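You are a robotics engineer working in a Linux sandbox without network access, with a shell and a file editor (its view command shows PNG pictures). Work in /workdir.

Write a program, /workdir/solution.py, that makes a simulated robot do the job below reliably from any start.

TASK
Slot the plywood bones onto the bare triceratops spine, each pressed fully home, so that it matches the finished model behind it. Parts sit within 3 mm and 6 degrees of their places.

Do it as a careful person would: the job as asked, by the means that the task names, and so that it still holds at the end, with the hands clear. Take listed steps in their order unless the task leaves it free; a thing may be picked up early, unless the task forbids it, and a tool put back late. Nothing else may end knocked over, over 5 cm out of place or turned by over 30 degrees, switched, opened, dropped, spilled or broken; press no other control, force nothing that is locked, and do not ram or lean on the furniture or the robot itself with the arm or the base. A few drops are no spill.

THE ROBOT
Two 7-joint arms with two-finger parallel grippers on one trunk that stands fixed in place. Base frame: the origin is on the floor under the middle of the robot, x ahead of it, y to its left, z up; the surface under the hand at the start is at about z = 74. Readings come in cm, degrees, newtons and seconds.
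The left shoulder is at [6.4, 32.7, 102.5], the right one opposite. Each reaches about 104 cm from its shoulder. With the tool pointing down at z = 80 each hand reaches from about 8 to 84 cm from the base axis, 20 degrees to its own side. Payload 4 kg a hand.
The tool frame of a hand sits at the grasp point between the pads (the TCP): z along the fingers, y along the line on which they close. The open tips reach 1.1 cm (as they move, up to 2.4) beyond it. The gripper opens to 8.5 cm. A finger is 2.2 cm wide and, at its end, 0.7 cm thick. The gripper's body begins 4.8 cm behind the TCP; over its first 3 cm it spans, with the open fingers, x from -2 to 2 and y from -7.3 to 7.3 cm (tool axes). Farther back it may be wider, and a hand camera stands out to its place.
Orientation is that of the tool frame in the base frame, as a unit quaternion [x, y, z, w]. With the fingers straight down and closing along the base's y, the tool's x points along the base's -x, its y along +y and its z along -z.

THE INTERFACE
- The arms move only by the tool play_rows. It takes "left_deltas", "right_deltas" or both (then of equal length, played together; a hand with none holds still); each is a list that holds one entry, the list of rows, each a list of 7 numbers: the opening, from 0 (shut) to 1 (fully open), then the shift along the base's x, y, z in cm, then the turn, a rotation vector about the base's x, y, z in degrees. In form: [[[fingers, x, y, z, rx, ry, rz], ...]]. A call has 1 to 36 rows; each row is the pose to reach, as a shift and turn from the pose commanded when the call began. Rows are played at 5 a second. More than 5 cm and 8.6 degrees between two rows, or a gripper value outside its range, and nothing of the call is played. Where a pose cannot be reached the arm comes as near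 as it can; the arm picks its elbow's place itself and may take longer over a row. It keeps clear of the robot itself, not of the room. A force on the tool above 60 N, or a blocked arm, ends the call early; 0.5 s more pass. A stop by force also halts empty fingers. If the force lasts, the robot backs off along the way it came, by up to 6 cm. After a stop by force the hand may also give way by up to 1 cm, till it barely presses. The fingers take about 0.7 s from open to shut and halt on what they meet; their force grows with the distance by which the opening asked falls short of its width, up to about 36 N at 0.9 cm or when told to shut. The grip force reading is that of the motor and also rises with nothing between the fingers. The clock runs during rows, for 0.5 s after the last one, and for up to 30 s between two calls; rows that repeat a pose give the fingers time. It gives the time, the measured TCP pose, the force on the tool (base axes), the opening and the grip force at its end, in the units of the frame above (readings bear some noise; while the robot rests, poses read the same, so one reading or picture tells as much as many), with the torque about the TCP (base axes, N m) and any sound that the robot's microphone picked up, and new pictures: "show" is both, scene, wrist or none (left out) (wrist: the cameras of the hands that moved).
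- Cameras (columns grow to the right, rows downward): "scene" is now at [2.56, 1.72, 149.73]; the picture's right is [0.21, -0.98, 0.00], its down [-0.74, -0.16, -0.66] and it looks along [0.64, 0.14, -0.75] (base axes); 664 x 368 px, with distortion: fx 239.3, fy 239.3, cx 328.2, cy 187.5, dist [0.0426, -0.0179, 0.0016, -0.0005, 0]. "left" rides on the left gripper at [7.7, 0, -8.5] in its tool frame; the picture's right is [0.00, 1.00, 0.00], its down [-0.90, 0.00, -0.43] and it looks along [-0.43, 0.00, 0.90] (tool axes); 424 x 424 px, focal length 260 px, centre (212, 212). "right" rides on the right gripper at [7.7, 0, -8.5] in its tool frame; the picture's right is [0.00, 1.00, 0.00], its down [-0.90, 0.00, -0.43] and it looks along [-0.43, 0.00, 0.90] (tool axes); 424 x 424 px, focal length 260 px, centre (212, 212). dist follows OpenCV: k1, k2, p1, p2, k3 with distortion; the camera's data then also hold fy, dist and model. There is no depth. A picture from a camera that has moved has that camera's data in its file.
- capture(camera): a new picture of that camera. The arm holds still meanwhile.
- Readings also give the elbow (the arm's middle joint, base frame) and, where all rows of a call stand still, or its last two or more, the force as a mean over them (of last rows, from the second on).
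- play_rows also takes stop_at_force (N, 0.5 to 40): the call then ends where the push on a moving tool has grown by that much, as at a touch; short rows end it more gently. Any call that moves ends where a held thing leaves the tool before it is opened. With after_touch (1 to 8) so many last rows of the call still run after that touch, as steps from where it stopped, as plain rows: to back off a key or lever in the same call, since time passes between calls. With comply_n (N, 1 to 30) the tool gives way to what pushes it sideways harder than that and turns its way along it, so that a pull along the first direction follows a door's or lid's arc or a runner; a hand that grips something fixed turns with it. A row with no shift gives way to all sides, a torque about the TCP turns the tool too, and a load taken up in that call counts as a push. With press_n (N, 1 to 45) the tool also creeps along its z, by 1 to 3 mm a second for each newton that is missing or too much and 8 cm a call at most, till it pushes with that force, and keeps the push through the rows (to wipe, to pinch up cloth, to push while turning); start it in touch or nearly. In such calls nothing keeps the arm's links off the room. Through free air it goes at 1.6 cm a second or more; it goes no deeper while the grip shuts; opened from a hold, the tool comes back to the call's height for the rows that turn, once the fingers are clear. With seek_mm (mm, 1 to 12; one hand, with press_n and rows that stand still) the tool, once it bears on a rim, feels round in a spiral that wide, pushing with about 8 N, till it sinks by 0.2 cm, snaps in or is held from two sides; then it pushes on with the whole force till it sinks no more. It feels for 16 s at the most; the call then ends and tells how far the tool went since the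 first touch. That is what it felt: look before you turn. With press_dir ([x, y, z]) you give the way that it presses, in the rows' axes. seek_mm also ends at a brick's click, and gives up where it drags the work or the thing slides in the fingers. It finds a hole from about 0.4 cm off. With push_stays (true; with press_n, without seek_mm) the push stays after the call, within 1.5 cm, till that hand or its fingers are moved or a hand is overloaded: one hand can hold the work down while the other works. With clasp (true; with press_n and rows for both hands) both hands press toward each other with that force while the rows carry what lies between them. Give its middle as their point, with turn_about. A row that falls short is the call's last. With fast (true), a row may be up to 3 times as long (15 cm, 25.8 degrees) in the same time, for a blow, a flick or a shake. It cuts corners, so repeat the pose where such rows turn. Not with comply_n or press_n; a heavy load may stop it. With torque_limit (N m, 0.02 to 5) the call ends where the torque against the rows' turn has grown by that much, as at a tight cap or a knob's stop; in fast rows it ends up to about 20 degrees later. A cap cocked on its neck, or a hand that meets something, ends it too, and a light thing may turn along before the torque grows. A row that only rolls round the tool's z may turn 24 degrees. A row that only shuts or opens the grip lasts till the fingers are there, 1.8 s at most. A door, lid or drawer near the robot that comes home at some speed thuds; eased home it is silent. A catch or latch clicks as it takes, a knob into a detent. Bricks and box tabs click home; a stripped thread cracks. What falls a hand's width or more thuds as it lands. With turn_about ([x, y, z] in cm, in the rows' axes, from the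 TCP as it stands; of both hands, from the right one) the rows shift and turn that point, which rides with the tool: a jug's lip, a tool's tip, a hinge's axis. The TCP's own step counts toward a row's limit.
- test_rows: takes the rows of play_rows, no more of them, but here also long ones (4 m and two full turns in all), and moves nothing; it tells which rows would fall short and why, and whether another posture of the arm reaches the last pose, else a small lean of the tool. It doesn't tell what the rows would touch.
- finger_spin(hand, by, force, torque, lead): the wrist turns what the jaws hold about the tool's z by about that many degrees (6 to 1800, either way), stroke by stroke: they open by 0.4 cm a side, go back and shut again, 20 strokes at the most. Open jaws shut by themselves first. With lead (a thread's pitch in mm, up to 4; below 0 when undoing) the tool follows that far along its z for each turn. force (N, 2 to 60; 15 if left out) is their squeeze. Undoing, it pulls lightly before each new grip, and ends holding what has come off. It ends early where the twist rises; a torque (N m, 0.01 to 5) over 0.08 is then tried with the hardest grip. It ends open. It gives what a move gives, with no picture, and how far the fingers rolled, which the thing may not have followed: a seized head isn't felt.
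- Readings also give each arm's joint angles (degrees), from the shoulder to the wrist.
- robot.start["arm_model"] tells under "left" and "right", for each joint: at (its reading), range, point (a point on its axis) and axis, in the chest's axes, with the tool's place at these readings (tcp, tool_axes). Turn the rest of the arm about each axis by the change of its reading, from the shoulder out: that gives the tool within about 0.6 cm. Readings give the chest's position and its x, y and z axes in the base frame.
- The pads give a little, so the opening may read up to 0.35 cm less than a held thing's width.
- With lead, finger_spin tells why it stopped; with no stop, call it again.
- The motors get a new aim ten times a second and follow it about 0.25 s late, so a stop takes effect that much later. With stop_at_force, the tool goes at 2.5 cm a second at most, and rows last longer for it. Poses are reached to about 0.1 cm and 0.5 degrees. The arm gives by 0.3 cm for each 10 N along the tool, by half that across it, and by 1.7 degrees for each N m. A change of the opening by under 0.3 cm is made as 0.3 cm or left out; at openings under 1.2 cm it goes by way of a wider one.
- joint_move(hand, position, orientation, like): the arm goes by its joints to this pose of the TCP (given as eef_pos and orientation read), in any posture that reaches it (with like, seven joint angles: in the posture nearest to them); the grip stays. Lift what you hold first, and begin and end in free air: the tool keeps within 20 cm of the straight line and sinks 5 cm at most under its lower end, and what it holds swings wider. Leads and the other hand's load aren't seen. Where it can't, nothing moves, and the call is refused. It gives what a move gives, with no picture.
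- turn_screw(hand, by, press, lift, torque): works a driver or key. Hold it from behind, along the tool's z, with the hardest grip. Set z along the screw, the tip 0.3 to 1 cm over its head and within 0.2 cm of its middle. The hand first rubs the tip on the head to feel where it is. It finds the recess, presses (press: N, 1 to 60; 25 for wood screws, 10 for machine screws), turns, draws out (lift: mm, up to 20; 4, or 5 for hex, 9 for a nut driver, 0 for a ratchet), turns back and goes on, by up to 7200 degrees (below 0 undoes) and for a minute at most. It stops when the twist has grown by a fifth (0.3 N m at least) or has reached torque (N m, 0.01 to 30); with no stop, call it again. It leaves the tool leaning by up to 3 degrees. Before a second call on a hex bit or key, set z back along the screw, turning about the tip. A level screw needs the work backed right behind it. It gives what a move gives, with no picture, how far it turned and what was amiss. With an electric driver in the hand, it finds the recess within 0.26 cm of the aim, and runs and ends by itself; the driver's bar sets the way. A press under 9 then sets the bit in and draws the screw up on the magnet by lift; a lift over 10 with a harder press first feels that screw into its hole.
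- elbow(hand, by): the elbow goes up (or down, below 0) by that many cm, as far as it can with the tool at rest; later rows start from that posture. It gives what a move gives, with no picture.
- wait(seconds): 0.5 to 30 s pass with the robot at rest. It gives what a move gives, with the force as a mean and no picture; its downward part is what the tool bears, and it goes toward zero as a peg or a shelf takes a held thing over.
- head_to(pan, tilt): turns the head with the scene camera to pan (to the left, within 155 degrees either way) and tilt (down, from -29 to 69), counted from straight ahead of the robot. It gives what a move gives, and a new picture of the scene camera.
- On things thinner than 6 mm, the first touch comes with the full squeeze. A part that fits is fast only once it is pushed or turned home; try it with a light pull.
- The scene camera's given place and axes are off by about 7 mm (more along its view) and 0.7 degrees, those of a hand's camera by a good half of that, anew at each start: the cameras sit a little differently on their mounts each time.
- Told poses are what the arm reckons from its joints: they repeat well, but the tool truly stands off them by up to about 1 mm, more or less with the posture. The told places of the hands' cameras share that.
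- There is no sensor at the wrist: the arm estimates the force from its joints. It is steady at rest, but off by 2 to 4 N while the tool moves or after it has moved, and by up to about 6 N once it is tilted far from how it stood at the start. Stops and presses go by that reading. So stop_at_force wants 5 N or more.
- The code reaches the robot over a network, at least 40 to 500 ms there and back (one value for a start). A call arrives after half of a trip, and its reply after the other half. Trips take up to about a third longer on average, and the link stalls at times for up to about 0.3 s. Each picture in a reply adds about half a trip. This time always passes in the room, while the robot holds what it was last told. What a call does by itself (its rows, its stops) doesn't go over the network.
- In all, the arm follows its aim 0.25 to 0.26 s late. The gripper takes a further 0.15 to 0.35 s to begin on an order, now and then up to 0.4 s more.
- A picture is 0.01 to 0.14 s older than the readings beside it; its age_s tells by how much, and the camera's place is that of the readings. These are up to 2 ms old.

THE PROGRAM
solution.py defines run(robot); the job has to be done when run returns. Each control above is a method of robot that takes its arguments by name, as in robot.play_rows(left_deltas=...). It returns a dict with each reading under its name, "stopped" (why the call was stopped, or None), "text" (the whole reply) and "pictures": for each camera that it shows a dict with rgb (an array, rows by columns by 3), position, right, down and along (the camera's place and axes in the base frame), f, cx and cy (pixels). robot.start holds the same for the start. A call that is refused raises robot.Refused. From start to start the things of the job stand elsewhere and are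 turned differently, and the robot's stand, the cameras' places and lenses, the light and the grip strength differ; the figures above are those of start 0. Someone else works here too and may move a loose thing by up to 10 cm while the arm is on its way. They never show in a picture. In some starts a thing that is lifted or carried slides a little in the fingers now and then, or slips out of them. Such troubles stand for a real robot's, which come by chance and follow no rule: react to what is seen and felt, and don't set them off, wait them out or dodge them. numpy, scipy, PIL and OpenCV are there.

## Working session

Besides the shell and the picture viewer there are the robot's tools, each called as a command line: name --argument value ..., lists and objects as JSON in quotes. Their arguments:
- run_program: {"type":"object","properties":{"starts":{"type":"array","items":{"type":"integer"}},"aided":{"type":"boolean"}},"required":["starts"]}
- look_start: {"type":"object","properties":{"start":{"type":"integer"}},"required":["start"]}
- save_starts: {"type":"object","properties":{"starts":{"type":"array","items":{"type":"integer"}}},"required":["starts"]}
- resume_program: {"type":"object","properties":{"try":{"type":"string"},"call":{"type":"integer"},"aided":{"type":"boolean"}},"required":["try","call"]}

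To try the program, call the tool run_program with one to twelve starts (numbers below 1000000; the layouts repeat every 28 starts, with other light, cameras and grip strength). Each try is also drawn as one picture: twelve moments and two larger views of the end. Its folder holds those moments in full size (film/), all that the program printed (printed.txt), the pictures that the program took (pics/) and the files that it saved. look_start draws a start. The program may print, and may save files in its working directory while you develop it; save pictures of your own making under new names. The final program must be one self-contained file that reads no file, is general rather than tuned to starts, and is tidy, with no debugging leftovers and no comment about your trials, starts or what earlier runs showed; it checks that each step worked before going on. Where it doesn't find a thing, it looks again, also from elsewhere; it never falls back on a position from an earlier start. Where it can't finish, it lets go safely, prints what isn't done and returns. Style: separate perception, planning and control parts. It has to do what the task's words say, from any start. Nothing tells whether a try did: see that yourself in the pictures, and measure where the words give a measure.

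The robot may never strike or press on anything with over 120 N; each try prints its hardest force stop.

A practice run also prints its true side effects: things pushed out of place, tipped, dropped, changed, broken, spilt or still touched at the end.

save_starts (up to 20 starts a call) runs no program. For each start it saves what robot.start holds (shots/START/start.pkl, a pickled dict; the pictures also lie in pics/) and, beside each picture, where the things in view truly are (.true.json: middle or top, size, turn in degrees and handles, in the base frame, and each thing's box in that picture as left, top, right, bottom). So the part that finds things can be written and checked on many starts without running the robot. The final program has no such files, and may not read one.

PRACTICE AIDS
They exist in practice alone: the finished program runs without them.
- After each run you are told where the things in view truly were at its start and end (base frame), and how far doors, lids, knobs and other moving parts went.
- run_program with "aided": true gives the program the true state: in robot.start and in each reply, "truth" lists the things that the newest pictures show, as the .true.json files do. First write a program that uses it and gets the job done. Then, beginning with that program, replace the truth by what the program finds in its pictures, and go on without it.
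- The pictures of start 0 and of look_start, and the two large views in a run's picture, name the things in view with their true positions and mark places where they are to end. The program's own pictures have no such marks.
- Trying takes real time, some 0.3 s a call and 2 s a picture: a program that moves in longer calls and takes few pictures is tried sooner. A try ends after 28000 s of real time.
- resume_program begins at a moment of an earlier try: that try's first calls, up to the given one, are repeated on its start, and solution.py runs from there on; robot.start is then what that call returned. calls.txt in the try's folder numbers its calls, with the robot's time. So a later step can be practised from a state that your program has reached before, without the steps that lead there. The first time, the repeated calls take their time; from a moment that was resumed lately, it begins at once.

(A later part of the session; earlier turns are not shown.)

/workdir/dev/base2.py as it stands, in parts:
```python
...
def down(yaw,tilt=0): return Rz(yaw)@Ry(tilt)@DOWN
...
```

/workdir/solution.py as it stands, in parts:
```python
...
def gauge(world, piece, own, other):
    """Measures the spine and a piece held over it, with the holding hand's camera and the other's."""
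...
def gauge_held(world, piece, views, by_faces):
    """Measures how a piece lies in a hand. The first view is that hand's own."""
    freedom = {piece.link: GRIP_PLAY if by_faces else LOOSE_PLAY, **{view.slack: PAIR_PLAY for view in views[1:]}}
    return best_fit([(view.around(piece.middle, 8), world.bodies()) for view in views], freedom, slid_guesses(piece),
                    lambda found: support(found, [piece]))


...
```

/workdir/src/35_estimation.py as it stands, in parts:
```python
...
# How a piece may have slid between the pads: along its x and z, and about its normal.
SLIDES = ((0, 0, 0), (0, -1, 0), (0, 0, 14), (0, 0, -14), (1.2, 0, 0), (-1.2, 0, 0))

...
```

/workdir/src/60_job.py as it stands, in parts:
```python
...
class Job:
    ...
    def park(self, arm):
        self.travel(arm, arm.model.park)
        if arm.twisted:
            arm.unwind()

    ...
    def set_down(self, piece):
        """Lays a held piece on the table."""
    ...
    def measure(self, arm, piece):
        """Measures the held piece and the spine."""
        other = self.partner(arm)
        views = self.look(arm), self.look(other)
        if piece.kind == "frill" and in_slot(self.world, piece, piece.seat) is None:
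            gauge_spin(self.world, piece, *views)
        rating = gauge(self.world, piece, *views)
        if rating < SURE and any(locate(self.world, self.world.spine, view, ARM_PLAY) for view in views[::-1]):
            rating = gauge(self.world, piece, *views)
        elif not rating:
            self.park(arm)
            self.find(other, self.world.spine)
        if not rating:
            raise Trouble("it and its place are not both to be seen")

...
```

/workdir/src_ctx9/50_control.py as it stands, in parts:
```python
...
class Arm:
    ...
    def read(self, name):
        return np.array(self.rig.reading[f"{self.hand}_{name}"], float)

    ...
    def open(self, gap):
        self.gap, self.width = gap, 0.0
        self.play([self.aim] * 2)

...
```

```bash
cd /workdir && export OMP_NUM_THREADS=1 OPENBLAS_NUM_THREADS=1 && python3 - <<'E'
import re
p='src/35_estimation.py'
s=open(p).read()
s=s.replace("SLIDES = ((0, 0, 0), (0, -1, 0), (0, 0, 14), (0, 0, -14), (1.2, 0, 0), (-1.2, 0, 0))",
"SLIDES = ((0, 0, 0), (0, -1, 0), (0, 0, 14), (0, 0, -14), (1.2, 0, 0), (-1.2, 0, 0), (0, -2, 0), (0, -3, 0))")
open(p,'w').write(s)
E
grep -n "PRINT" runs/022_start117/trace.txt | head -20
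time ADD=dev/d4.py python3 dev/replay.py 022_start117 202 203 | tail -30
```

```text
117:PRINT hip bone: the fingers did not find it in its holder
166:PRINT hip bone: the piece slipped out of the left hand
289:PRINT hip bone: the piece slipped out of the right hand
553:PRINT hind leg: it and its place are not both to be seen
582:PRINT hind leg: it and its place are not both to be seen
612:PRINT hind leg: it and its place are not both to be seen
641:PRINT hind leg: it and its place are not both to be seen
670:PRINT hind leg: it and its place are not both to be seen
700:PRINT hind leg: it and its place are not both to be seen
729:PRINT hind leg: it and its place are not both to be seen
759:PRINT hind leg: it and its place are not both to be seen
788:PRINT hind leg: it and its place are not both to be seen
799:PRINT letting go: the piece slipped out of the left hand
1154:PRINT frill: it is no longer over its slot
1352:PRINT done 10 CPU 439 calls 420 t 1317.9
      > locate  leg holder  
        fit [0.72 0.72] slack [ 0.    0.   -0.   -0.    0.01  0.  ]
        leg holder [ 47.   -22.28  73.99] -125.4 ERR [-0.   -0.08] -0.4
      =  cpu 1.0
    > pinch  left [ 52.  -19.6  83.2]
      #195 t603 l 2r [ 52.06 -19.35  95.19] F [-0.8  0.7 -0.2] gap 2.0 [47, 63, -12, 19, 11, 96, -106] 
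      #196 t609 l 21r [ 52.02 -19.5   83.11] F [0.2 0.6 0.7] gap 2.0 [46, 67, -12, 32, 11, 81, -107] 
      #197 t611 l 2r [ 52.02 -19.5   83.1 ] F [0.3 0.7 0.9] gap 0.59 [46, 67, -12, 32, 11, 81, -107] 
      = True cpu 0.0
    #198 t612 l 5r [ 52.02 -19.47  84.7 ] F [0.2 0.  0.5] gap 0.59 [46, 67, -12, 30, 10, 83, -106] 
    holds hind leg left tilt 0 tool in piece [-1.11  0.    8.48] pad 7.1
  > hover  left hind leg
    #199 t618 l 22r [ 60.13  16.96 100.05] F [-0.2  1.8  1.2] gap 0.59 [2, 41, -31, 61, 20, 84, -6] 
    > watch  left hind leg
      #200 t622 r 16r [ 57.61   2.4  100.08] F [ 0.9  0.2 -1.9] gap 8.53 [20, 36, 1, 73, -37, 63, -94] 
    #201 capture {'camera': 'left'}
    #202 capture {'camera': 'right'}
    > gauge  hind leg  
      fit [0.33 0.34 0.23 0.18 0.11 0.2  0.34 0.5 ] slack [ 0.11 -0.02 -0.04  0.03  0.05  0.03]
      spine [50.25 17.24 73.99] 157.5 ERR [-0.15 -0.06] 0.5
      grip [-0.24  0.03 -3.16 -0.05  2.78 -0.04] mounted [-0.2  0.   0.1] [-0.  0.  0.]
      piece off seat [-0.61  0.13 11.53  0.34  2.62 -0.73]
      = 0.5014638901827075 cpu 11.4
    TROUBLE the grasp does not suit its seat
  TROUBLE the grasp does not suit its seat
hind leg: the grasp does not suit its seat
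> recover 
  > get_clear  left
DIVERGED at 203 play_rows play_rows {'left_deltas', 'stop_at_force'} {'left_deltas'}
done 3 CPU 155 calls 202 t 621.6
real	2m33.893s
user	2m33.282s
sys	0m1.678s
```

```bash
cd /workdir && export OMP_NUM_THREADS=1 OPENBLAS_NUM_THREADS=1 && python3 - <<'E'
p='src/60_job.py'
s=open(p).read()
old='''            rating = gauge(self.world, piece, *views)
        elif not rating:
'''
new='''            rating = gauge(self.world, piece, *views)
            if not rating and not gauge_held(self.world, piece, views, True):
                self.park(other)
                self.set_down(piece)
        elif not rating:
'''
assert old in s
s=s.replace(old,new)
s=s.replace('''"""Measures the held piece and the spine."""''','''"""Measures the held piece and the spine. A piece whose pose in the hand is not to be seen is laid down."""''')
open(p,'w').write(s)
E
cp -r src src_ctx11
python3 dev/build.py final; awk 'length>124' solution.py | wc -l; python3 -m pyflakes solution.py 2>&1 | head; sed -n 1,30p solution.py; grep -n -i "start\b\|trial\|debug\|run 0\|open(\"\|pickle" solution.py | head -40
```

```text
2734 lines
0
python3.13: No module named pyflakes
"""Slots the plywood bones of a triceratops kit onto its spine, as the finished model shows them.

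Lengths are in cm, angles in degrees and forces in newtons. Poses are 4 x 4 matrices.
"""
import copy
import functools
import itertools
import operator

import cv2
import numpy as np
from scipy.ndimage import gaussian_filter, map_coordinates
from scipy.spatial import ConvexHull, cKDTree
from scipy.spatial.transform import Rotation

HANDS = ("left", "right")
UP = np.array([0.0, 0.0, 1.0])
by_first = operator.itemgetter(0)


class Trouble(Exception):
    """Something did not work; it may on another attempt."""


class Stuck(Trouble):
    """Something did not work, and another attempt would not help for now."""


# ======================================================================================
# Geometry
1218:    def __init__(self, start, hand):
1219:        model = start["arm_model"][hand]
1222:        self.shoulder = np.array(start["chest position"]) + (*points[0, :2], points[1, 2])
1289:def line_path(model, start, goal, pivot):
1290:    """Closely spaced poses from start to goal, turning the way that the wrist can.
1294:    (yaw, lean), (last_yaw, last_lean) = yaw_and_lean(start), yaw_and_lean(goal)
1295:    first, last = transform(start, pivot), transform(goal, pivot)
1296:    slack = min(model.reach - max(model.stretch(start), model.stretch(goal)), 1.0)
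1306:        rolls = np.unwrap([model.wrist_angles(tool)[2] for tool in [start] + path[::-5][::-1]], period=360)
1313:def thinned(start, path, stride):
1315:    kept = [start]
1339:def route(world, arm, start, goal):
1340:    """Paths up from the start, across, and down to the goal or to the ceiling over it."""
1344:        stops = [start, raised(world, arm, start, ceiling), raised(world, arm, goal, ceiling), raised(world, arm, goal)]
1470:def fitting_grasp(kind, tilt, camera_side, at_start, at_seat):
1474:                and hand_shape(PICK_GAP).clearance(tool, surrounding_cloud(at_start)) > 0.3):
1501:    start, spine, best = piece.pose, world.spine.link.pose, None
1502:    at_start = surroundings([body for body in world.group(piece.carrier) if body is not piece], start)
1507:            fitting = (best is None or leaning < best.cost) and fitting_grasp(piece.kind, tilt, side, at_start, at_seat)
1510:                pick, place = start @ grasp, spine @ end @ grasp
1989:        self.robot, self.reading, self.snapped = robot, dict(robot.start), False
2006:        self.model = ArmModel(rig.robot.start, hand)
2077:        return [line_path(self.model, start, goal, np.zeros(3)) for start, goal in zip((self.aim, *goals), goals)]
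```

```bash
cd /workdir && cat src/10_geometry.py src/20_kit.py src/25_hand.py
```

```text
# ======================================================================================
# Geometry
# ======================================================================================

def pose(position=(0, 0, 0), axes=None, yaw=0.0):
    result = np.eye(4)
    result[:3, :3] = turn(UP * yaw) if axes is None else axes
    result[:3, 3] = position
    return result


def turn(vector):
    return cv2.Rodrigues(np.radians(np.asarray(vector, float)))[0]


def turn_vector(axes):
    return Rotation.from_matrix(axes).as_rotvec(degrees=True)


def inverse(frame):
    return pose(-frame[:3, :3].T @ frame[:3, 3], frame[:3, :3].T)


def transform(frame, points):
    return np.asarray(points, float) @ frame[:3, :3].T + frame[:3, 3]


def shifted(frame, shift):
    return pose(frame[:3, 3] + shift, frame[:3, :3])


def turned_about(frame, vector, pivot):
    axes = turn(vector)
    return pose(pivot - axes @ pivot, axes) @ frame


def deviation(a, b):
    """Shift and rotation vector that lead from pose a to pose b, in the axes of a."""
    step = inverse(a) @ b
    return np.r_[step[:3, 3], turn_vector(step[:3, :3])]


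def separation(a, b):
    """Distance and angle between two poses."""
    step = deviation(a, b)
    return np.linalg.norm(step[:3]), np.linalg.norm(step[3:])


def unit(vector):
    return vector / max(np.linalg.norm(vector), 1e-9)


def wrapped(angle):
    return (angle + 180) % 360 - 180


def bearing(vector):
    return np.degrees(np.arctan2(vector[1], vector[0]))


class Link:
    """One pose in a chain of poses; a fit may adjust it."""

    def __init__(self, value=None):
        self.pose = np.eye(4) if value is None else np.array(value, float)


def composed(chain):
    result = np.eye(4)
    for link in chain:
        result = result @ link.pose
    return result


DOT_SPACING = 0.15


class Plate:
    """An outline in the x-z plane with a thickness along y."""

    def __init__(self, outline, thickness, colour, rim="rim"):
        corners = np.array(outline, float)
        following = np.roll(corners, -1, 0)
        if np.sum(corners[:, 0] * following[:, 1] - corners[:, 1] * following[:, 0]) < 0:
            corners = corners[::-1]
        self.outline, self.thickness, self.colour, self.rim = corners, thickness, colour, rim
        sides = np.roll(corners, -1, 0) - corners
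        lengths = np.linalg.norm(sides, axis=1)
        count = len(corners)
        first, second = np.arange(count), (np.arange(count) + 1) % count
        self.points = np.vstack([np.insert(corners, 1, y, 1) for y in (-thickness / 2, thickness / 2)])
        self.quads = np.c_[first, second, second + count, first + count]
        self.normals = np.vstack([np.c_[sides[:, 1], 0 * lengths, -sides[:, 0]] / lengths[:, None],
                                  [0, -1, 0], [0, 1, 0]])
        self.anchors = np.r_[first, 0, count]
        self.low, self.high = self.points.min(0), self.points.max(0)
        self.middle = (self.low + self.high) / 2
        spacing = 0.25 if thickness < 1 else 0.7
        self.border = np.vstack([np.linspace(a, a + side, int(length / spacing) + 1, endpoint=False)
                                 for a, side, length in zip(corners, sides, lengths)])
        levels = np.linspace(-thickness / 2, thickness / 2, int(thickness / spacing) + 2)
        face = self.inner_points(2 * spacing)
        self.cloud = np.vstack([np.insert(self.border, 1, y, 1) for y in levels]
                               + [np.insert(face, 1, y, 1) for y in levels[[0, -1]]])

    def dots(self):
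        """A fine grid over the plate's middle plane."""
        return np.insert(np.array([p for p in self.grid(DOT_SPACING) if self.depth(p) > 0]), 1, 0, 1)

    def depth_map(self):
        xs, zs = (np.arange(self.low[i] - 1, self.high[i] + 1, 0.1) for i in (0, 2))
        return np.array([[self.depth((x, z)) for z in zs] for x in xs])

    def distances(self, points):
        """How far points lie outside the plate; exact within a centimetre of it."""
        cells = np.round((points[..., ::2] - self.low[::2] + 1) / 0.1).astype(int)
        cells = cells.clip(0, np.array(self.depth_map.shape) - 1)
        return np.maximum(-self.depth_map[cells[..., 0], cells[..., 1]], np.abs(points[..., 1]) - self.thickness / 2)

    def depth(self, point):
        """How far a point (x, z) lies inside the outline."""
        return cv2.pointPolygonTest(self.outline.astype(np.float32), (float(point[0]), float(point[1])), True)

    def grid(self, spacing, margin=0.0):
        xs, zs = (np.arange(self.low[i] - margin + spacing / 2, self.high[i] + margin, spacing) for i in (0, 2))
        return np.array(list(itertools.product(xs, zs))).reshape(-1, 2)

    def inner_points(self, spacing):
        return np.array([p for p in self.grid(spacing) if self.depth(p) > 0.1]).reshape(-1, 2)


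def block(length, width, height, colour):
    return Plate([(-length / 2, 0), (length / 2, 0), (length / 2, height), (-length / 2, height)],
                 width, colour, colour)


def mirrored(half):
    """A whole outline from the half that runs from the middle line back to it."""
    return half + [(-x, z) for x, z in half[-2:0:-1]]
# ======================================================================================
# The kit: shapes of its pieces, how they stand in their holders and how they join
# ======================================================================================

TABLE_HEIGHT = 74.0
PLINTH_HEIGHT = 9.0
PLY = 0.6
HOLDER_FLOOR = 0.7
HOLDER_DEPTH = 1.1
JOINT_OVERLAP = 2.3


def bone(slot_top, flank, colour):
    """A symmetric bone: the slot at its middle, one flank, and the tab on top."""
    slot = [(0, slot_top + 0.05), (0.33, slot_top + 0.05), (0.33, slot_top - 0.77), (0.48, slot_top - 1.03)]
    tab = [(0.78, slot_top + 1.72), (0.69, slot_top + 3.12), (0, slot_top + 3.31)]
    return Plate(mirrored(slot + flank + tab), PLY, colour)


GIRDLE = [(1.24, 0.93), (2.21, 0.02), (4.5, 0.02), (4.5, 2.0), (3.95, 2.0), (3.83, 1.7), (3.83, 0.99),
          (3.18, 0.99), (3.18, 1.72), (3.05, 2.0), (2.6, 2.0)]
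SHAPES = {
    "hip bone": bone(2.0, GIRDLE + [(1.89, 3.43)], "brown"),
    "shoulder bone": bone(2.0, GIRDLE + [(1.26, 3.45)], "yellow"),
    "short rib": bone(2.2, [(0.85, 1.29), (1.16, 1.53), (1.41, 1.36), (1.45, 0.89), (1.32, 0.44), (1.1, 0.18),
                            (1.21, 0), (1.67, 0), (2.02, 0.5), (2.26, 1.26), (2.23, 2.2), (2.01, 2.91),
                            (1.51, 3.46)], "pale"),
    "middle rib": bone(3.6, [(0.88, 2.72), (1.46, 2.93), (1.72, 2.72), (1.86, 1.97), (1.8, 0.99), (1.52, 0.16),
                             (1.62, 0), (2.08, 0), (2.35, 0.7), (2.62, 1.65), (2.66, 2.7), (2.6, 3.5),
                             (2.36, 4.22), (1.93, 4.67)], "pale"),
    "long rib": bone(5.2, [(0.99, 4.36), (1.62, 4.53), (1.94, 4.31), (2.12, 3.5), (2.15, 1.99), (2.02, 0.87),
                           (1.81, 0.18), (1.92, 0), (2.38, 0), (2.64, 0.9), (2.89, 2.18), (2.97, 3.77),
                           (2.89, 4.93), (2.61, 5.76), (2.19, 6.22)], "pale"),
    "frill": Plate(mirrored([(0, 1.15), (0.33, 1.15), (0.33, 0.27), (0.46, 0), (1.38, 0), (2.58, 1.28), (2.49, 2.18),
                             (2.98, 2.9), (2.5, 3.61), (2.59, 4.5), (1.82, 4.87), (1.51, 5.66), (0.67, 5.61),
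                             (0, 6.08)]), PLY, "orange"),
    "foreleg": Plate([(-2.25, 6.09), (-1.43, 5.96), (-1.27, 6.23), (-1.27, 7.2), (-0.61, 7.2), (-0.61, 6.22),
                      (-0.5, 6.0), (-0.29, 5.97), (-0.43, 3.31), (-0.06, 1.32), (-0.34, 0), (2.27, 0), (2.16, 0.51),
                      (1.1, 1.01), (1.04, 3.38), (1.44, 5.76), (1.25, 7.24), (1.03, 8.18), (0.5, 8.87),
                      (-0.36, 9.15), (-1.22, 9.04), (-1.91, 8.53), (-2.29, 7.71)], PLY, "blue"),
    "hind leg": Plate([(2.35, 6.41), (2.45, 7.88), (2.17, 8.83), (1.44, 9.48), (0.32, 9.82), (-0.88, 9.6),
                       (-1.65, 9.05), (-2.08, 8.13), (-2.34, 6.26), (-1.95, 3.53), (-2.35, 1.04), (-2.49, -0.05),
                       (0.39, -0.05), (0.36, 0.35), (-0.91, 0.86), (-0.3, 3.62), (0.33, 6.36), (0.44, 6.36),
                       (0.55, 6.62), (0.55, 7.67), (1.22, 7.67), (1.22, 6.6), (1.35, 6.32)], PLY, "green"),
}
RIBS = ("short rib", "middle rib", "long rib")
SCALLOP = 30  # the degrees from one point of the frill's rim to the next

# Where (x, z) each piece meets the floor of the slot that takes it, and those floors.
SLOT_ENDS = {"hip bone": (0, 2.0), "shoulder bone": (0, 2.0), "short rib": (0, 2.2), "middle rib": (0, 3.6),
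             "long rib": (0, 5.2), "frill": (0, 1.1), "foreleg": (-0.94, 7.17), "hind leg": (0.89, 7.64)}
SPINE_SLOTS = [(-7.0, 11.48), (-4.2, 11.57), (-1.4, 11.56), (1.4, 11.27), (4.2, 10.98), (7.6, 10.19)]
LEG_SLOT = (3.5, 1.05)
CARRIERS = {"hind leg": ("hip bone", 0), "foreleg": ("shoulder bone", 4)}


def spine_outline():
    back = np.array([(-16.3, 7.96), (-12.6, 10.32), (-10.53, 11.59), (-9.09, 12.3), (-7.5, 12.58), (-5.51, 12.72),
                     (-2.75, 12.79), (0, 12.66), (2.76, 12.33), (5.93, 11.75), (8.1, 11.34)])
    corners = [tuple(p) for p in back if min(abs(p[0] - x) for x, _ in SPINE_SLOTS) > 0.55]
    for (x, floor), side in itertools.product(SPINE_SLOTS, (-1, 1)):
        top = np.interp(x + side * 0.48, *back.T)
        corners += [(x + side * 0.48, top), (x + side * 0.321, top - 0.27), (x + side * 0.32, floor - 0.02)]
    head = [(9.63, 11.48), (10.31, 11.88), (13.05, 13.56), (13.17, 13.47), (11.02, 10.96), (12.63, 9.97),
            (13.85, 11.1), (13.74, 9.35), (14.94, 8.15), (14.83, 6.94), (13.89, 7.65), (12.35, 7.65), (13.91, 6.98),
            (13.42, 6.45), (10.19, 6.95), (9.05, 8.3), (8.23, 8.83)]
    belly = [(5.36, 9.47), (2.67, 9.92), (-0.08, 10.26), (-2.57, 10.39), (-5.59, 10.29), (-8.07, 10.08),
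             (-10.16, 9.64), (-12.58, 8.71), (-16.27, 7.52)]
    return sorted(corners) + head + belly


BASE_OFFSET = -0.5
POST = block(0.44, 0.44, 7.4, "brown")
STAND = [(block(30, 14, 2.6, "wood"), (BASE_OFFSET, 0, 0)), (Plate(spine_outline(), PLY, "pale"), (0, 0, 0)),
         (POST, (-5.6, 0, 2.6)), (POST, (2.8, 0, 2.6))]
BOARDS = {"bone holder": [(block(19, 11.6, 1.8, "wood"), (0, 0, 0))],
          "leg holder": [(block(16, 7.8, 1.8, "wood"), (0, 0, 0))],
          "spine": STAND, "finished model": STAND}
STOCK = {"bone holder": [("hip bone", 4.0, 4.4), ("shoulder bone", 4.0, 0), ("frill", 4.5, -4.4),
                         ("long rib", -5.5, 4.4), ("middle rib", -4.8, 0), ("short rib", -4.8, -4.4)],
         "leg holder": [("hind leg", 4, 2.5), ("hind leg", -4, 2.5), ("foreleg", 4, -2.5), ("foreleg", -4, -2.5)]}


def slot_end(kind):
    x, z = SLOT_ENDS[kind]
    return np.array([x, 0, z], float)


def seat_on_spine(kind, slot):
    """The pose, in the spine's frame, of a bone that is home in that slot."""
    x, floor = SPINE_SLOTS[slot]
    return pose((x, 0, floor), yaw=90) @ pose(-slot_end(kind))


def seat_of_leg(kind, side):
    """The pose, in the spine's frame, of a leg that is home on that side."""
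    carrier = seat_on_spine(*CARRIERS[kind])
    return pose(transform(carrier, (side * LEG_SLOT[0], 0, LEG_SLOT[1])) - slot_end(kind))


def seats(ribs):
    """Every piece's kind and seat, in an order that leaves the fingers room."""
    return ([(kind, seat_on_spine(kind, slot)) for kind, slot in CARRIERS.values()]
            + [(kind, seat_of_leg(kind, side)) for kind in CARRIERS for side in (1, -1)]
            + [(kind, seat_on_spine(kind, slot)) for kind, slot in [*zip(ribs, (1, 2, 3)), ("frill", 5)]])


def equivalents(kind, frame):
    """The poses in which a piece looks the same as at this one."""
    return [frame] if kind in CARRIERS else [frame, frame @ pose(yaw=180)]


class Body:
    """A plate that hangs on a chain of links."""

    def __init__(self, plate, chain):
        self.plate, self.chain = plate, chain

    @property
    def pose(self):
        return composed(self.chain)

    @property
    def middle(self):
        return transform(self.pose, self.plate.middle)

    def distances(self, points):
        """How far points lie outside the box around the plate."""
        local = transform(inverse(self.pose), points)
        return np.maximum(self.plate.low - local, local - self.plate.high).max(-1)


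class Piece(Body):
    """A bone or leg. Its last link is its pose in whatever carries it."""

    def __init__(self, kind, carrier, frame):
        super().__init__(SHAPES[kind], [])
        self.kind, self.link, self.carrier, self.seat = kind, Link(), None, None
        self.first_place = Body(self.plate, [carrier.link, Link(frame)])
        self.put(carrier, frame)

    def put(self, carrier, frame):
        self.carrier, self.link.pose = carrier, np.array(frame)
        self.chain = [carrier.link, self.link]

    def pass_to(self, carrier):
        """Leaves the piece where it is, with another carrier and no plan for its seat."""
        self.put(carrier, inverse(carrier.link.pose) @ self.pose)
        self.seat = None


class Board:
    """A holder, a stand or the table, with what is fixed to it.

    It is found when its place is roughly known, and measured once a hand's camera has seen it. A holder is upset if
    its pieces are not seen to stand in their slots.
    """

    def __init__(self, name, height=TABLE_HEIGHT):
        self.name, self.height, self.link = name, height, Link()
        self.found = self.measured = self.upset = False
        self.slid_from, self.not_at = None, []
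        self.fixed = [Body(plate, [self.link, Link(pose(at))]) for plate, at in BOARDS.get(name, [])]

    @property
    def origin(self):
        """Where it belongs, even after the robot has slid it."""
        return self.link.pose if self.slid_from is None else self.slid_from

    def level(self):
        now = self.link.pose
        self.link.pose = pose((now[0, 3], now[1, 3], self.height), yaw=bearing(now[:, 0]))


class World:
    """What the robot believes to be where. A lost piece is carried by nowhere, at its last known pose."""

    def __init__(self):
        self.table, self.nowhere, self.table_top = Board("table"), Board("nowhere"), None
        self.table.found = True
        self.holders = [Board(name) for name in STOCK]
        self.spine = Board("spine")
        self.model = Board("finished model", TABLE_HEIGHT + PLINTH_HEIGHT)
        self.boards = [*self.holders, self.spine, self.model]
        self.plinth = Body(block(29, 37, PLINTH_HEIGHT, "grey"),
                           [self.model.link, Link(pose((BASE_OFFSET, 0, -PLINTH_HEIGHT), yaw=115))])
        self.pieces = [Piece(kind, holder, pose((x, y, HOLDER_FLOOR)))
                       for holder in self.holders for kind, x, y in STOCK[holder.name]]
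        self.dress_model(RIBS)

    def dress_model(self, ribs):
        self.model.fixed[len(STAND):] = [Piece(kind, self.model, seat) for kind, seat in seats(ribs)]

    def inside_table(self, points):
        """How far points lie within the edges of the table."""
        sides = ConvexHull(self.table_top).equations
        return -(points[..., :2] @ sides[:, :2].T + sides[:, 2]).max(-1)

    def ground(self):
        """The solid blocks on the table."""
        return [self.plinth] + [board.fixed[0] for board in self.boards]

    def above_ground(self, points):
        """How far points lie outside the table and the blocks on it."""
        return np.min([points[..., 2] - TABLE_HEIGHT] + [body.distances(points) for body in self.ground()], 0)

    def on(self, carrier):
        return [piece for piece in self.pieces if piece.carrier is carrier]

    def group(self, board):
        return board.fixed + self.on(board)

    def intact(self, board):
        """What can be counted on to be seen of a board."""
        return board.fixed if board.upset else self.group(board)

    def bodies(self):
        fixed = [body for board in self.boards if board.found for body in board.fixed]
        return [self.plinth] * self.model.found + fixed + [piece for piece in self.pieces if piece.carrier.found]
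# ======================================================================================
# The hand's shape
# ======================================================================================

FULL_GAP = 8.5
CAMERA_PLACE = np.array([7.68, 0, -8.45])
CAMERA_AXES = turn((0, -25.47, 0)) @ turn((0, 0, 90))
CAMERA = pose(CAMERA_PLACE, CAMERA_AXES)


def tip_reach(gap):
    """How far the fingertips stand out beyond the TCP."""
    return np.sqrt(5.715 ** 2 - (gap / 2 - 0.49) ** 2) - 3.27


class HandShape:
    """The gripper at some opening, as prisms along the tool's x."""

    def __init__(self, gap):
        pad, tip = gap / 2, tip_reach(gap)
        knuckle = np.interp(gap, (0, FULL_GAP), (6.1, 6.9)), np.interp(gap, (0, FULL_GAP), (-6.3, -8.9))

        def box(y0, y1, z0, z1):
            return [(y0, z0), (y1, z0), (y1, z1), (y0, z1)]

        finger = [(1.1, box(pad, pad + 0.7, tip - 3.8, tip)),
                  (1.0, box(pad + 0.1, pad + 1.3, tip - 4.4, tip - 0.6)),
                  (1.4, [(pad + 0.1, tip - 5.2), (pad + 3.1, tip - 5.8), (pad + 2.9, tip - 4.5), (pad + 0.1, tip - 3.8)]),
                  (1.4, [(pad + 1.5, tip - 5.6), (knuckle[0] - 1.2, knuckle[1] - 1.2), knuckle, (pad + 3.0, tip - 4.6)]),
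                  (1.9, [(0.6, -8.0), (2.0, -8.0), (pad + 1.5, tip - 5.3), (pad + 0.1, tip - 5.3)])]
        prisms = [(-w, w, [(side * y, z) for y, z in corners][::side]) for w, corners in finger for side in (1, -1)]
        prisms += [(-2.0, 2.0, box(-knuckle[0], knuckle[0], -9.5, knuckle[1])), (-2.0, 2.0, box(-3.2, 3.2, -9, -5.7))]
        self.seen_by_own_camera = len(prisms)
        prisms += [(-3.8, 3.8, box(-4.3, 4.3, -14, -7.8)), (-4.6, 4.6, box(-4.6, 4.6, -31, -14)),
                   (-5.4, 10.2, box(-2.3, 2.3, -12.2, -7.4)), (0, 8.2, box(-5, 5, -17.5, -12.5))]
        self.corners = np.array([[(x, y, z) for x in (x0, x1) for y, z in profile] for x0, x1, profile in prisms])
        profiles = self.corners[:, :4]
        sides = np.cross(np.roll(profiles, -1, 1) - profiles, (1, 0, 0))
        ends = np.broadcast_to([(-1.0, 0, 0), (1.0, 0, 0)], (len(prisms), 2, 3))
        self.normals = np.concatenate([sides / np.linalg.norm(sides, axis=2, keepdims=True), ends], 1)
        self.offsets = (self.normals * self.corners[:, [0, 1, 2, 3, 0, 4]]).sum(2)

    def cloud(self):
        """Points along the edges."""
        pairs = [pair for i in range(4) for pair in ((i, (i + 1) % 4), (i + 4, (i + 1) % 4 + 4), (i, i + 4))]
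        return np.vstack([np.linspace(a, b, int(np.linalg.norm(b - a) / (0.5 - 0.08 * min(a[2], b[2], 0))) + 2)
                          for corners in self.corners for a, b in corners[pairs]])

    def clearance(self, tool, points):
        """The least distance from the hand at this pose to the points."""
        local = transform(inverse(tool), points).reshape(-1, 3)
        local = local[(local[:, 2] < 6) & (np.abs(local[:, 1]) < 11) & (np.abs(local[:, 0] - 2.5) < 11)]
        if not len(local):
            return 3.0
        beyond = (local @ self.normals.reshape(-1, 3).T).reshape(len(local), -1, 6) - self.offsets
        return min(beyond.max(2).min(), 3.0)

    def lowest(self, tool):
        return transform(tool, self.corners)[..., 2].min()


def hand_shape(gap):
    return HAND_SHAPES(round(max(float(gap), PLY), 1))


HAND_SHAPES = functools.cache(HandShape)
```

```bash
cd /workdir && cat src/30_perception.py
```

```text
# ======================================================================================
# Perception: draw the kit as it is believed to stand and compare that with pictures
# ======================================================================================

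FINE = 3
FACES = 5
TOP_FACE, FLAT_FACE = 2, 4
WIDE_STEPS = (12, 9, 6, 4, 3, 2, 2)
# Each colour as (log red/green, log blue/green), counted from the colour of the table.
TINTS = {"grey": (0, 0), "wood": (0.23, -0.35), "rim": (0.35, -0.45), "brown": (0.4, -0.45), "pale": (0.04, -0.19),
         "yellow": (0.22, -1.0), "orange": (0.5, -0.72), "green": (-0.38, -0.6), "blue": (-0.52, 0.44)}


def camera_pose(picture):
    axes = np.array([picture["right"], picture["down"], picture["along"]]).T
    return pose(picture["position"], Rotation.from_matrix(axes).as_matrix())


class View:
    """A picture, the camera that took it, and a mask of the pixels that count.

    The camera's pose is the told one, then the error of its mount, then this view's own error.
    """

    def __init__(self, picture, mount):
        self.focal = float(picture["f"])
        self.centre = np.array([picture["cx"], picture["cy"]]) - 0.5
        rgb = np.asarray(picture["rgb"])
        if picture.get("dist") is not None:
            lens = np.array([[self.focal, 0, self.centre[0]], [0, picture.get("fy", self.focal), self.centre[1]],
                             [0, 0, 1]])
            plain = lens.copy()
            plain[1, 1] = self.focal
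            rgb = cv2.undistort(rgb, lens, np.asarray(picture["dist"], float), None, plain)
        self.rgb = rgb.astype(np.float32)
        self.slack = Link()
        self.chain = [Link(camera_pose(picture)), mount, self.slack]
        self.mask = np.zeros(rgb.shape[:2], np.uint8)
        self.mask[4:-4, 4:-4] = 1

    @property
    def pose(self):
        return composed(self.chain)

    def project(self, points):
        seen = transform(inverse(self.pose), points)
        return seen[..., :2] / np.maximum(seen[..., 2:], 1e-3) * self.focal + self.centre

    def sample(self, image, points):
        at = self.project(points).clip(-1e4, 1e4).astype(np.float32)
        return cv2.remap(image, at[..., 0], at[..., 1], cv2.INTER_LINEAR)

    def shows(self, point):
        at = self.project(point)
        return bool(np.all((at > 15) & (at < np.array(self.mask.shape[::-1]) - 15))
                    and self.around(point, 3).mask.mean() > 0.3)

    def hide(self, solids, margin):
        """Masks convex solids, each given by its corners."""
        covered = np.zeros_like(self.mask)
        for corners in solids:
            if transform(inverse(self.pose), corners)[:, 2].min() > 0.5:
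                cv2.fillConvexPoly(covered, cv2.convexHull(self.project(corners).astype(np.int32)), 1)
        self.mask[cv2.dilate(covered, np.ones((2 * margin + 1,) * 2, np.uint8)) > 0] = 0

    def around(self, point, radius):
        """The part of the view that shows a ball."""
        part, middle = copy.copy(self), self.project(point)
        reach = radius * self.focal / np.linalg.norm(point - self.pose[:3, 3]) + 12
        size = np.array(self.mask.shape[::-1])
        x0, y0 = np.clip(middle - reach, 0, size - 20).astype(int)
        x1, y1 = np.clip(middle + reach, 20, size).astype(int)
        part.rgb, part.centre = self.rgb[y0:y1, x0:x1].copy(), self.centre - (x0, y0)
        part.mask = np.pad(self.mask[y0 + 4:y1 - 4, x0 + 4:x1 - 4], 4)
        return part

    def shade(self):
        """Each pixel as (log red/green, log blue/green, log brightness), counted from the table's."""
        logs = np.log(cv2.GaussianBlur(self.rgb, (0, 0), 0.8) + 3)
        shade = np.dstack([logs[..., [0, 2]] - logs[..., [1]], logs[..., 1]])
        area = np.stack(np.broadcast_arrays(np.arange(38.0, 88)[:, None], np.arange(-50.0, 50), TABLE_HEIGHT), -1)
        table = self.sample(shade, area)[self.sample(self.mask.astype(np.float32), area) > 0.99]
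        if len(table) < 30:
            table = shade.reshape(-1, 3)
        warmth = table[:, 0] - table[:, 1]
        return shade - np.median(table[warmth <= np.quantile(warmth, 0.5)], 0)

    def likeness(self, colour):
        """How much each pixel looks like that colour: 1 or -1, and 0 where masked."""
        aim, tint = np.array(TINTS[colour], np.float32), self.shade[..., :2]
        strength = np.clip(tint @ aim / max(aim @ aim, 1e-6), 0.65, 1.4)
        miss = np.linalg.norm(tint - strength[..., None] * aim, axis=2) / (0.09 + 0.09 * np.linalg.norm(aim))
        alike = 1 / (1 + miss ** 4)
        if colour == "pale":
            alike *= np.clip(self.shade[..., 2] / 0.2 + 0.5, 0, 1)
        return ((2 * alike - 1) * self.mask).astype(np.float32)


def render(view, bodies):
    """Which face of which body shows at each fine pixel (0 for none), and 1 / its depth."""
    size = np.array(view.rgb.shape[1::-1]) * FINE
    nearness, labels = np.zeros(size[::-1], np.float32), np.zeros(size[::-1], np.uint8)
    focal, centre, to_camera = view.focal * FINE, (view.centre + 0.5) * FINE - 0.5, inverse(view.pose)
    for index, body in enumerate(bodies):
        plate, frame = body.plate, to_camera @ body.pose
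        points = transform(frame, plate.points)
        if points[:, 2].min() < 1:
            continue
        pixels = points[:, :2] / points[:, 2:] * focal + centre
        low = np.maximum(np.floor(pixels.min(0)), 0).astype(int)
        high = np.minimum(np.ceil(pixels.max(0)) + 1, size).astype(int)
        if (high <= low).any():
            continue
        count, normals = len(plate.quads), plate.normals @ frame[:3, :3].T
        offsets = (normals * points[plate.anchors]).sum(1)
        faces = np.full((high - low)[::-1], count + 2, np.uint8)
        corners = np.round((pixels - low) * 16).astype(np.int32)
        for face in np.argsort(-np.linalg.norm(points[plate.quads].mean(1), axis=1)):
            if offsets[face] < 0:
                cv2.fillConvexPoly(faces, corners[plate.quads[face]], int(face), 8, 4)
        for side in (0, 1):
            if offsets[count + side] < 0:
                cv2.fillPoly(faces, [corners[side * count:(side + 1) * count]], count + side, 8, 4)

        def per_face(values, dtype=np.float32):
            return cv2.LUT(faces, np.resize(np.append(values, 0), 256).astype(dtype))

        planes, near = normals / np.minimum(offsets, -1e-3)[:, None], 1 / points[:, 2]
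        x, y = (((np.arange(low[i], high[i]) - centre[i]) / focal).astype(np.float32) for i in (0, 1))
        here = np.clip(per_face(planes[:, 0]) * x + per_face(planes[:, 1]) * y[:, None] + per_face(planes[:, 2]),
                       per_face(np.r_[near[plate.quads].min(1), [near.min()] * 2]),
                       per_face(np.r_[near[plate.quads].max(1), [near.max()] * 2]))
        kinds = np.r_[np.arange(count) * (plate.colour == "wood"), FLAT_FACE, FLAT_FACE]
        window = np.s_[low[1]:high[1], low[0]:high[0]]
        in_front = here > nearness[window]
        np.copyto(nearness[window], here, where=in_front)
        np.copyto(labels[window], per_face(kinds + 1 + FACES * index, np.uint8), where=in_front)
    return labels, nearness


def paint(view, bodies, labels, span):
    """The rendered faces in the colours that the picture has there.

    While the poses are rough, narrow faces take their colour from the boards' tops instead.
    """
    height, width = view.mask.shape
    painted = np.zeros_like(view.rgb)
    tops = [FACES * index + 1 + TOP_FACE for index, body in enumerate(bodies) if body.plate.colour == "wood"]
    on_top = np.isin(labels[1::FINE, 1::FINE], tops) & (view.mask > 0)
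    wood = np.median(view.rgb[on_top], 0) if on_top.sum() > 50 else np.array([200.0, 150.0, 90.0])
    for label in np.flatnonzero(np.bincount(labels[::FINE, ::FINE].ravel())):
        area = cv2.compare(labels, int(label), cv2.CMP_EQ)
        x, y, w, h = cv2.boundingRect(area)
        x0, y0 = max(x // FINE - 3, 0), max(y // FINE - 3, 0)
        x1, y1 = min((x + w) // FINE + 4, width), min((y + h) // FINE + 4, height)
        cover = cv2.resize(area[y0 * FINE:y1 * FINE, x0 * FINE:x1 * FINE], (x1 - x0, y1 - y0),
                           interpolation=cv2.INTER_AREA)
        cover = cv2.GaussianBlur(cover.astype(np.float32) / 255, (0, 0), 0.7)[..., None]
        window = np.s_[y0:y1, x0:x1]
        is_board = label and bodies[(label - 1) // FACES].plate.colour == "wood"
        if span > 20 and is_board and label not in tops:
            colour = wood * 0.75
        elif span > 20 and not is_board and label % FACES:
            colour = wood * (0.6, 0.48, 0.45)
        else:
            weight = cover ** 8 * view.mask[window][..., None] + 1e-9
            weighted = view.rgb[window] * weight
            mean = weighted.sum((0, 1)) / weight.sum()
            colour = (cv2.blur(weighted, (span, span)) + 0.02 * mean) / (cv2.blur(weight, (span, span)) + 0.02)[..., None]
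        painted[window] += cover * colour
    return painted


class Edges:
    """Points on the edges of one body, and where one view shows each along its normal."""

    def __init__(self, view, body, points, normals, aims, weights):
        self.view, self.body, self.normals, self.aims, self.weights = view, body, normals, aims, weights
        self.points = transform(inverse(body.pose), points)

    def misses(self):
        return (self.view.project(transform(self.body.pose, self.points)) * self.normals).sum(1) - self.aims

    def agreement(self):
        return self.weights * np.exp(-(self.misses() / 0.9) ** 2)

    def gradients(self, columns):
        """How the misses change with the links that have a place among the columns."""
        points, camera = transform(self.body.pose, self.points), self.view.pose
        seen = transform(inverse(camera), points)
        slope = np.c_[self.normals, -(self.normals * seen[:, :2] / seen[:, 2:]).sum(1)] * self.view.focal / seen[:, 2:]
        slope = slope @ camera[:3, :3].T
        result = np.zeros((len(points), len(columns), 6))
        for sign, chain in ((1, self.body.chain), (-1, self.view.chain)):
            for depth, link in enumerate(chain):
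                if link in columns:
                    frame = composed(chain[:depth + 1])
                    twist = np.radians(np.cross(points - frame[:3, 3], slope))
                    result[:, columns[link]] += sign * np.c_[slope @ frame[:3, :3], twist @ frame[:3, :3]]
        return result.reshape(len(points), -1)


def match(view, bodies, reach):
    """Looks for each drawn edge in the picture, up to that many pixels to either side."""
    labels, nearness = render(view, bodies)
    drawn = paint(view, bodies, labels, 6 * reach + 1)
    coarse, square = labels[1::FINE, 1::FINE], np.ones((3, 3), np.uint8)
    gx, gy = (cv2.Sobel(drawn, cv2.CV_32F, *order) / 8 for order in ((1, 0), (0, 1)))
    xx, xy, yy = (gx * gx).sum(2), (gx * gy).sum(2), (gy * gy).sum(2)
    steepness = np.sqrt(xx + yy)
    ys, xs = np.nonzero((cv2.dilate(coarse, square) != cv2.erode(coarse, square)) & (view.mask > 0) & (steepness > 3))
    if len(xs) < 10:
        return []
    angle = 0.5 * np.arctan2(2 * xy[ys, xs], (xx - yy)[ys, xs])
    pixels, normals = np.c_[xs, ys], np.c_[np.cos(angle), np.sin(angle)]

    def across(image, offsets):
        at = (pixels[:, None] + normals[:, None] * np.asarray(offsets)[:, None]).astype(np.float32)
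        return cv2.remap(image, at[..., 0], at[..., 1], cv2.INTER_LINEAR, borderMode=cv2.BORDER_REPLICATE)

    before, at_edge, after = across(steepness, (-1, 0, 1)).T
    crest = (at_edge >= before) & (at_edge > after)
    if not crest.any():
        return []
    pixels, normals = pixels[crest], normals[crest]
    stride, half = max(0.5, reach / 6), 5
    steps = round(reach / stride)
    soft = [cv2.GaussianBlur(image, (0, 0), stride) if stride > 0.5 else image for image in (drawn, view.rgb)]
    wanted = across(soft[0], np.arange(-half, half + 1) * stride)
    wanted -= wanted.mean(1, keepdims=True)
    seen = across(soft[1], np.arange(-half - steps, half + steps + 1) * stride)
    seen = np.lib.stride_tricks.sliding_window_view(seen, 2 * half + 1, axis=1)
    seen = seen - seen.mean(-1, keepdims=True)
    wanted_power, seen_power = (wanted ** 2).sum((1, 2))[:, None] + 1, (seen ** 2).sum((2, 3)) + 1
    gain = np.clip(np.sqrt(seen_power / wanted_power), 0.6, 1.7)
    scores = 2 * np.einsum("nsck,nkc->ns", seen, wanted) / (seen_power / gain + wanted_power * gain)
    rows, best = np.arange(len(scores)), scores.argmax(1)
    within = (best > 0) & (best < 2 * steps)
    best = best.clip(1, 2 * steps - 1)
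    left, peak, right = (scores[rows, best + i] for i in (-1, 0, 1))
    shifts = stride * (best - steps + np.clip(0.5 * (right - left) / np.maximum(2 * peak - left - right, 1e-6), -0.5, 0.5))
    power = np.minimum(wanted_power[:, 0], seen_power[rows, best])
    weights = within * np.clip((peak - 0.7) / 0.25, 0, 1) * power / (power + 2000)

    around = np.array(list(itertools.product(range(-4, 5, 2), repeat=2)))
    fine = (pixels[:, None] * FINE + 1 + around).clip(0, np.array(labels.shape[::-1]) - 1)
    nearest = fine[rows, nearness[fine[..., 1], fine[..., 0]].argmax(1)]
    owners = (labels[nearest[:, 1], nearest[:, 0]].astype(int) - 1) // FACES
    depths = 1 / np.maximum(nearness[nearest[:, 1], nearest[:, 0]], 1e-3)
    points = transform(view.pose, np.c_[(pixels - view.centre) / view.focal, np.ones(len(rows))] * depths[:, None])
    aims = (pixels * normals).sum(1) + shifts
    return [Edges(view, body, *(values[owners == index] for values in (points, normals, aims, weights)))
            for index, body in enumerate(bodies) if (owners == index).any()]


def fit(scenes, freedom, reaches):
    """Adjusts links so that the bodies of each (view, bodies) lie on their edges in the picture.

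    freedom gives for each link how far it may be off: three shifts and three turns.
    """
    columns = {link: index for index, link in enumerate(freedom)}
    before = [link.pose.copy() for link in freedom]
    firmness = 1 / np.concatenate([np.maximum(spread, 1e-3) for spread in freedom.values()]) ** 2
    found = []
    for reach in reaches:
        found = [edges for view, bodies in scenes for edges in match(view, bodies, reach)]
        for _ in range(4):
            normal = np.diag(firmness)
            pull = np.concatenate([deviation(old, link.pose) for old, link in zip(before, freedom)]) * firmness
            for edges in found:
                misses, gradients = edges.misses(), edges.gradients(columns)
                weights = 0.1 * edges.weights / (1 + (misses / (0.25 * reach)) ** 2) ** 2
                normal += gradients.T @ (gradients * weights[:, None])
                pull += gradients.T @ (weights * misses)
            for link, step in zip(freedom, -np.linalg.solve(normal, pull).reshape(-1, 6)):
                link.pose = link.pose @ pose(step[:3], turn(step[3:]))
    return found


def support(found, bodies, view=None):
    """The share of these bodies' edges that the pictures bear out."""
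    values = [edges.agreement() for edges in found if edges.body in bodies and view in (None, edges.view)]
    return sum(value.sum() for value in values) / (sum(len(value) for value in values) + 15)


def colour_samples(bodies, frame):
    """Points that should show a certain colour, as (point in that frame, colour, weight)."""
    groups = {"wood": [], "surround": [], "ply": []}
    for body in bodies:
        plate, to_frame = body.plate, inverse(frame) @ body.pose
        if plate.colour == "wood":
            length, width, height = plate.high
            for x, y in itertools.product(np.linspace(-1, 1, 9) * (length - 0.7), np.linspace(-1, 1, 5) * (width - 0.7)):
                groups["wood"].append((transform(to_frame, (x, y, height)), "wood"))
            for share, side in itertools.product(np.linspace(-1, 1, 9), (-1, 1)):
                for x, y in ((share * length, side * (width + 1.8)), (side * (length + 1.8), share * width)):
                    groups["surround"].append((transform(to_frame, (x, y, height / 2)), "grey"))
        elif plate is not POST:
            groups["ply"] += [(transform(to_frame, (x, 0, z)), plate.colour) for x, z in plate.inner_points(1.1)]
    groups = [group for group in groups.values() if group]
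    return [(point, colour, 1 / len(group) / len(groups)) for group in groups for point, colour in group]


def search(view, samples, height, low, high, step, count=1):
    """The level poses within an area that best explain the colours, as (score, pose)."""
    pad = int(max(np.linalg.norm(point[:2]) for point, _, _ in samples) / step) + 2
    xs, ys = (np.arange(-pad, (high[i] - low[i]) / step + pad + 1) * step + low[i] for i in (0, 1))
    shape = len(xs) - 2 * pad, len(ys) - 2 * pad
    keys = [(round(point[2] / step) * step, colour) for point, colour, _ in samples]
    maps = {colour: view.likeness(colour) for colour in {colour for _, colour in keys}}
    layers = {(z, colour): view.sample(maps[colour], np.stack(np.broadcast_arrays(xs[:, None], ys, height + z), -1))
              for z, colour in set(keys)}
    points, yaws = np.array([point for point, _, _ in samples]), np.arange(0, 360, 5)
    scores = np.zeros((len(yaws), *shape), np.float32)
    for score, yaw in zip(scores, yaws):
        cells = np.round(transform(pose(yaw=yaw), points)[:, :2] / step).astype(int) + pad
        for (i, j), key, (_, _, weight) in zip(cells, keys, samples):
            score += weight * layers[key][i:i + shape[0], j:j + shape[1]]
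    results, apart = [], int(3 / step)
    for _ in range(count):
        k, i, j = np.unravel_index(scores.argmax(), scores.shape)
        results.append((float(scores[k, i, j]), pose((xs[i + pad], ys[j + pad], height), yaw=yaws[k])))
        scores[np.abs(wrapped(yaws - yaws[k])) < 40, max(i - apart, 0):i + apart + 1, max(j - apart, 0):j + apart + 1] = -1
    return results
```

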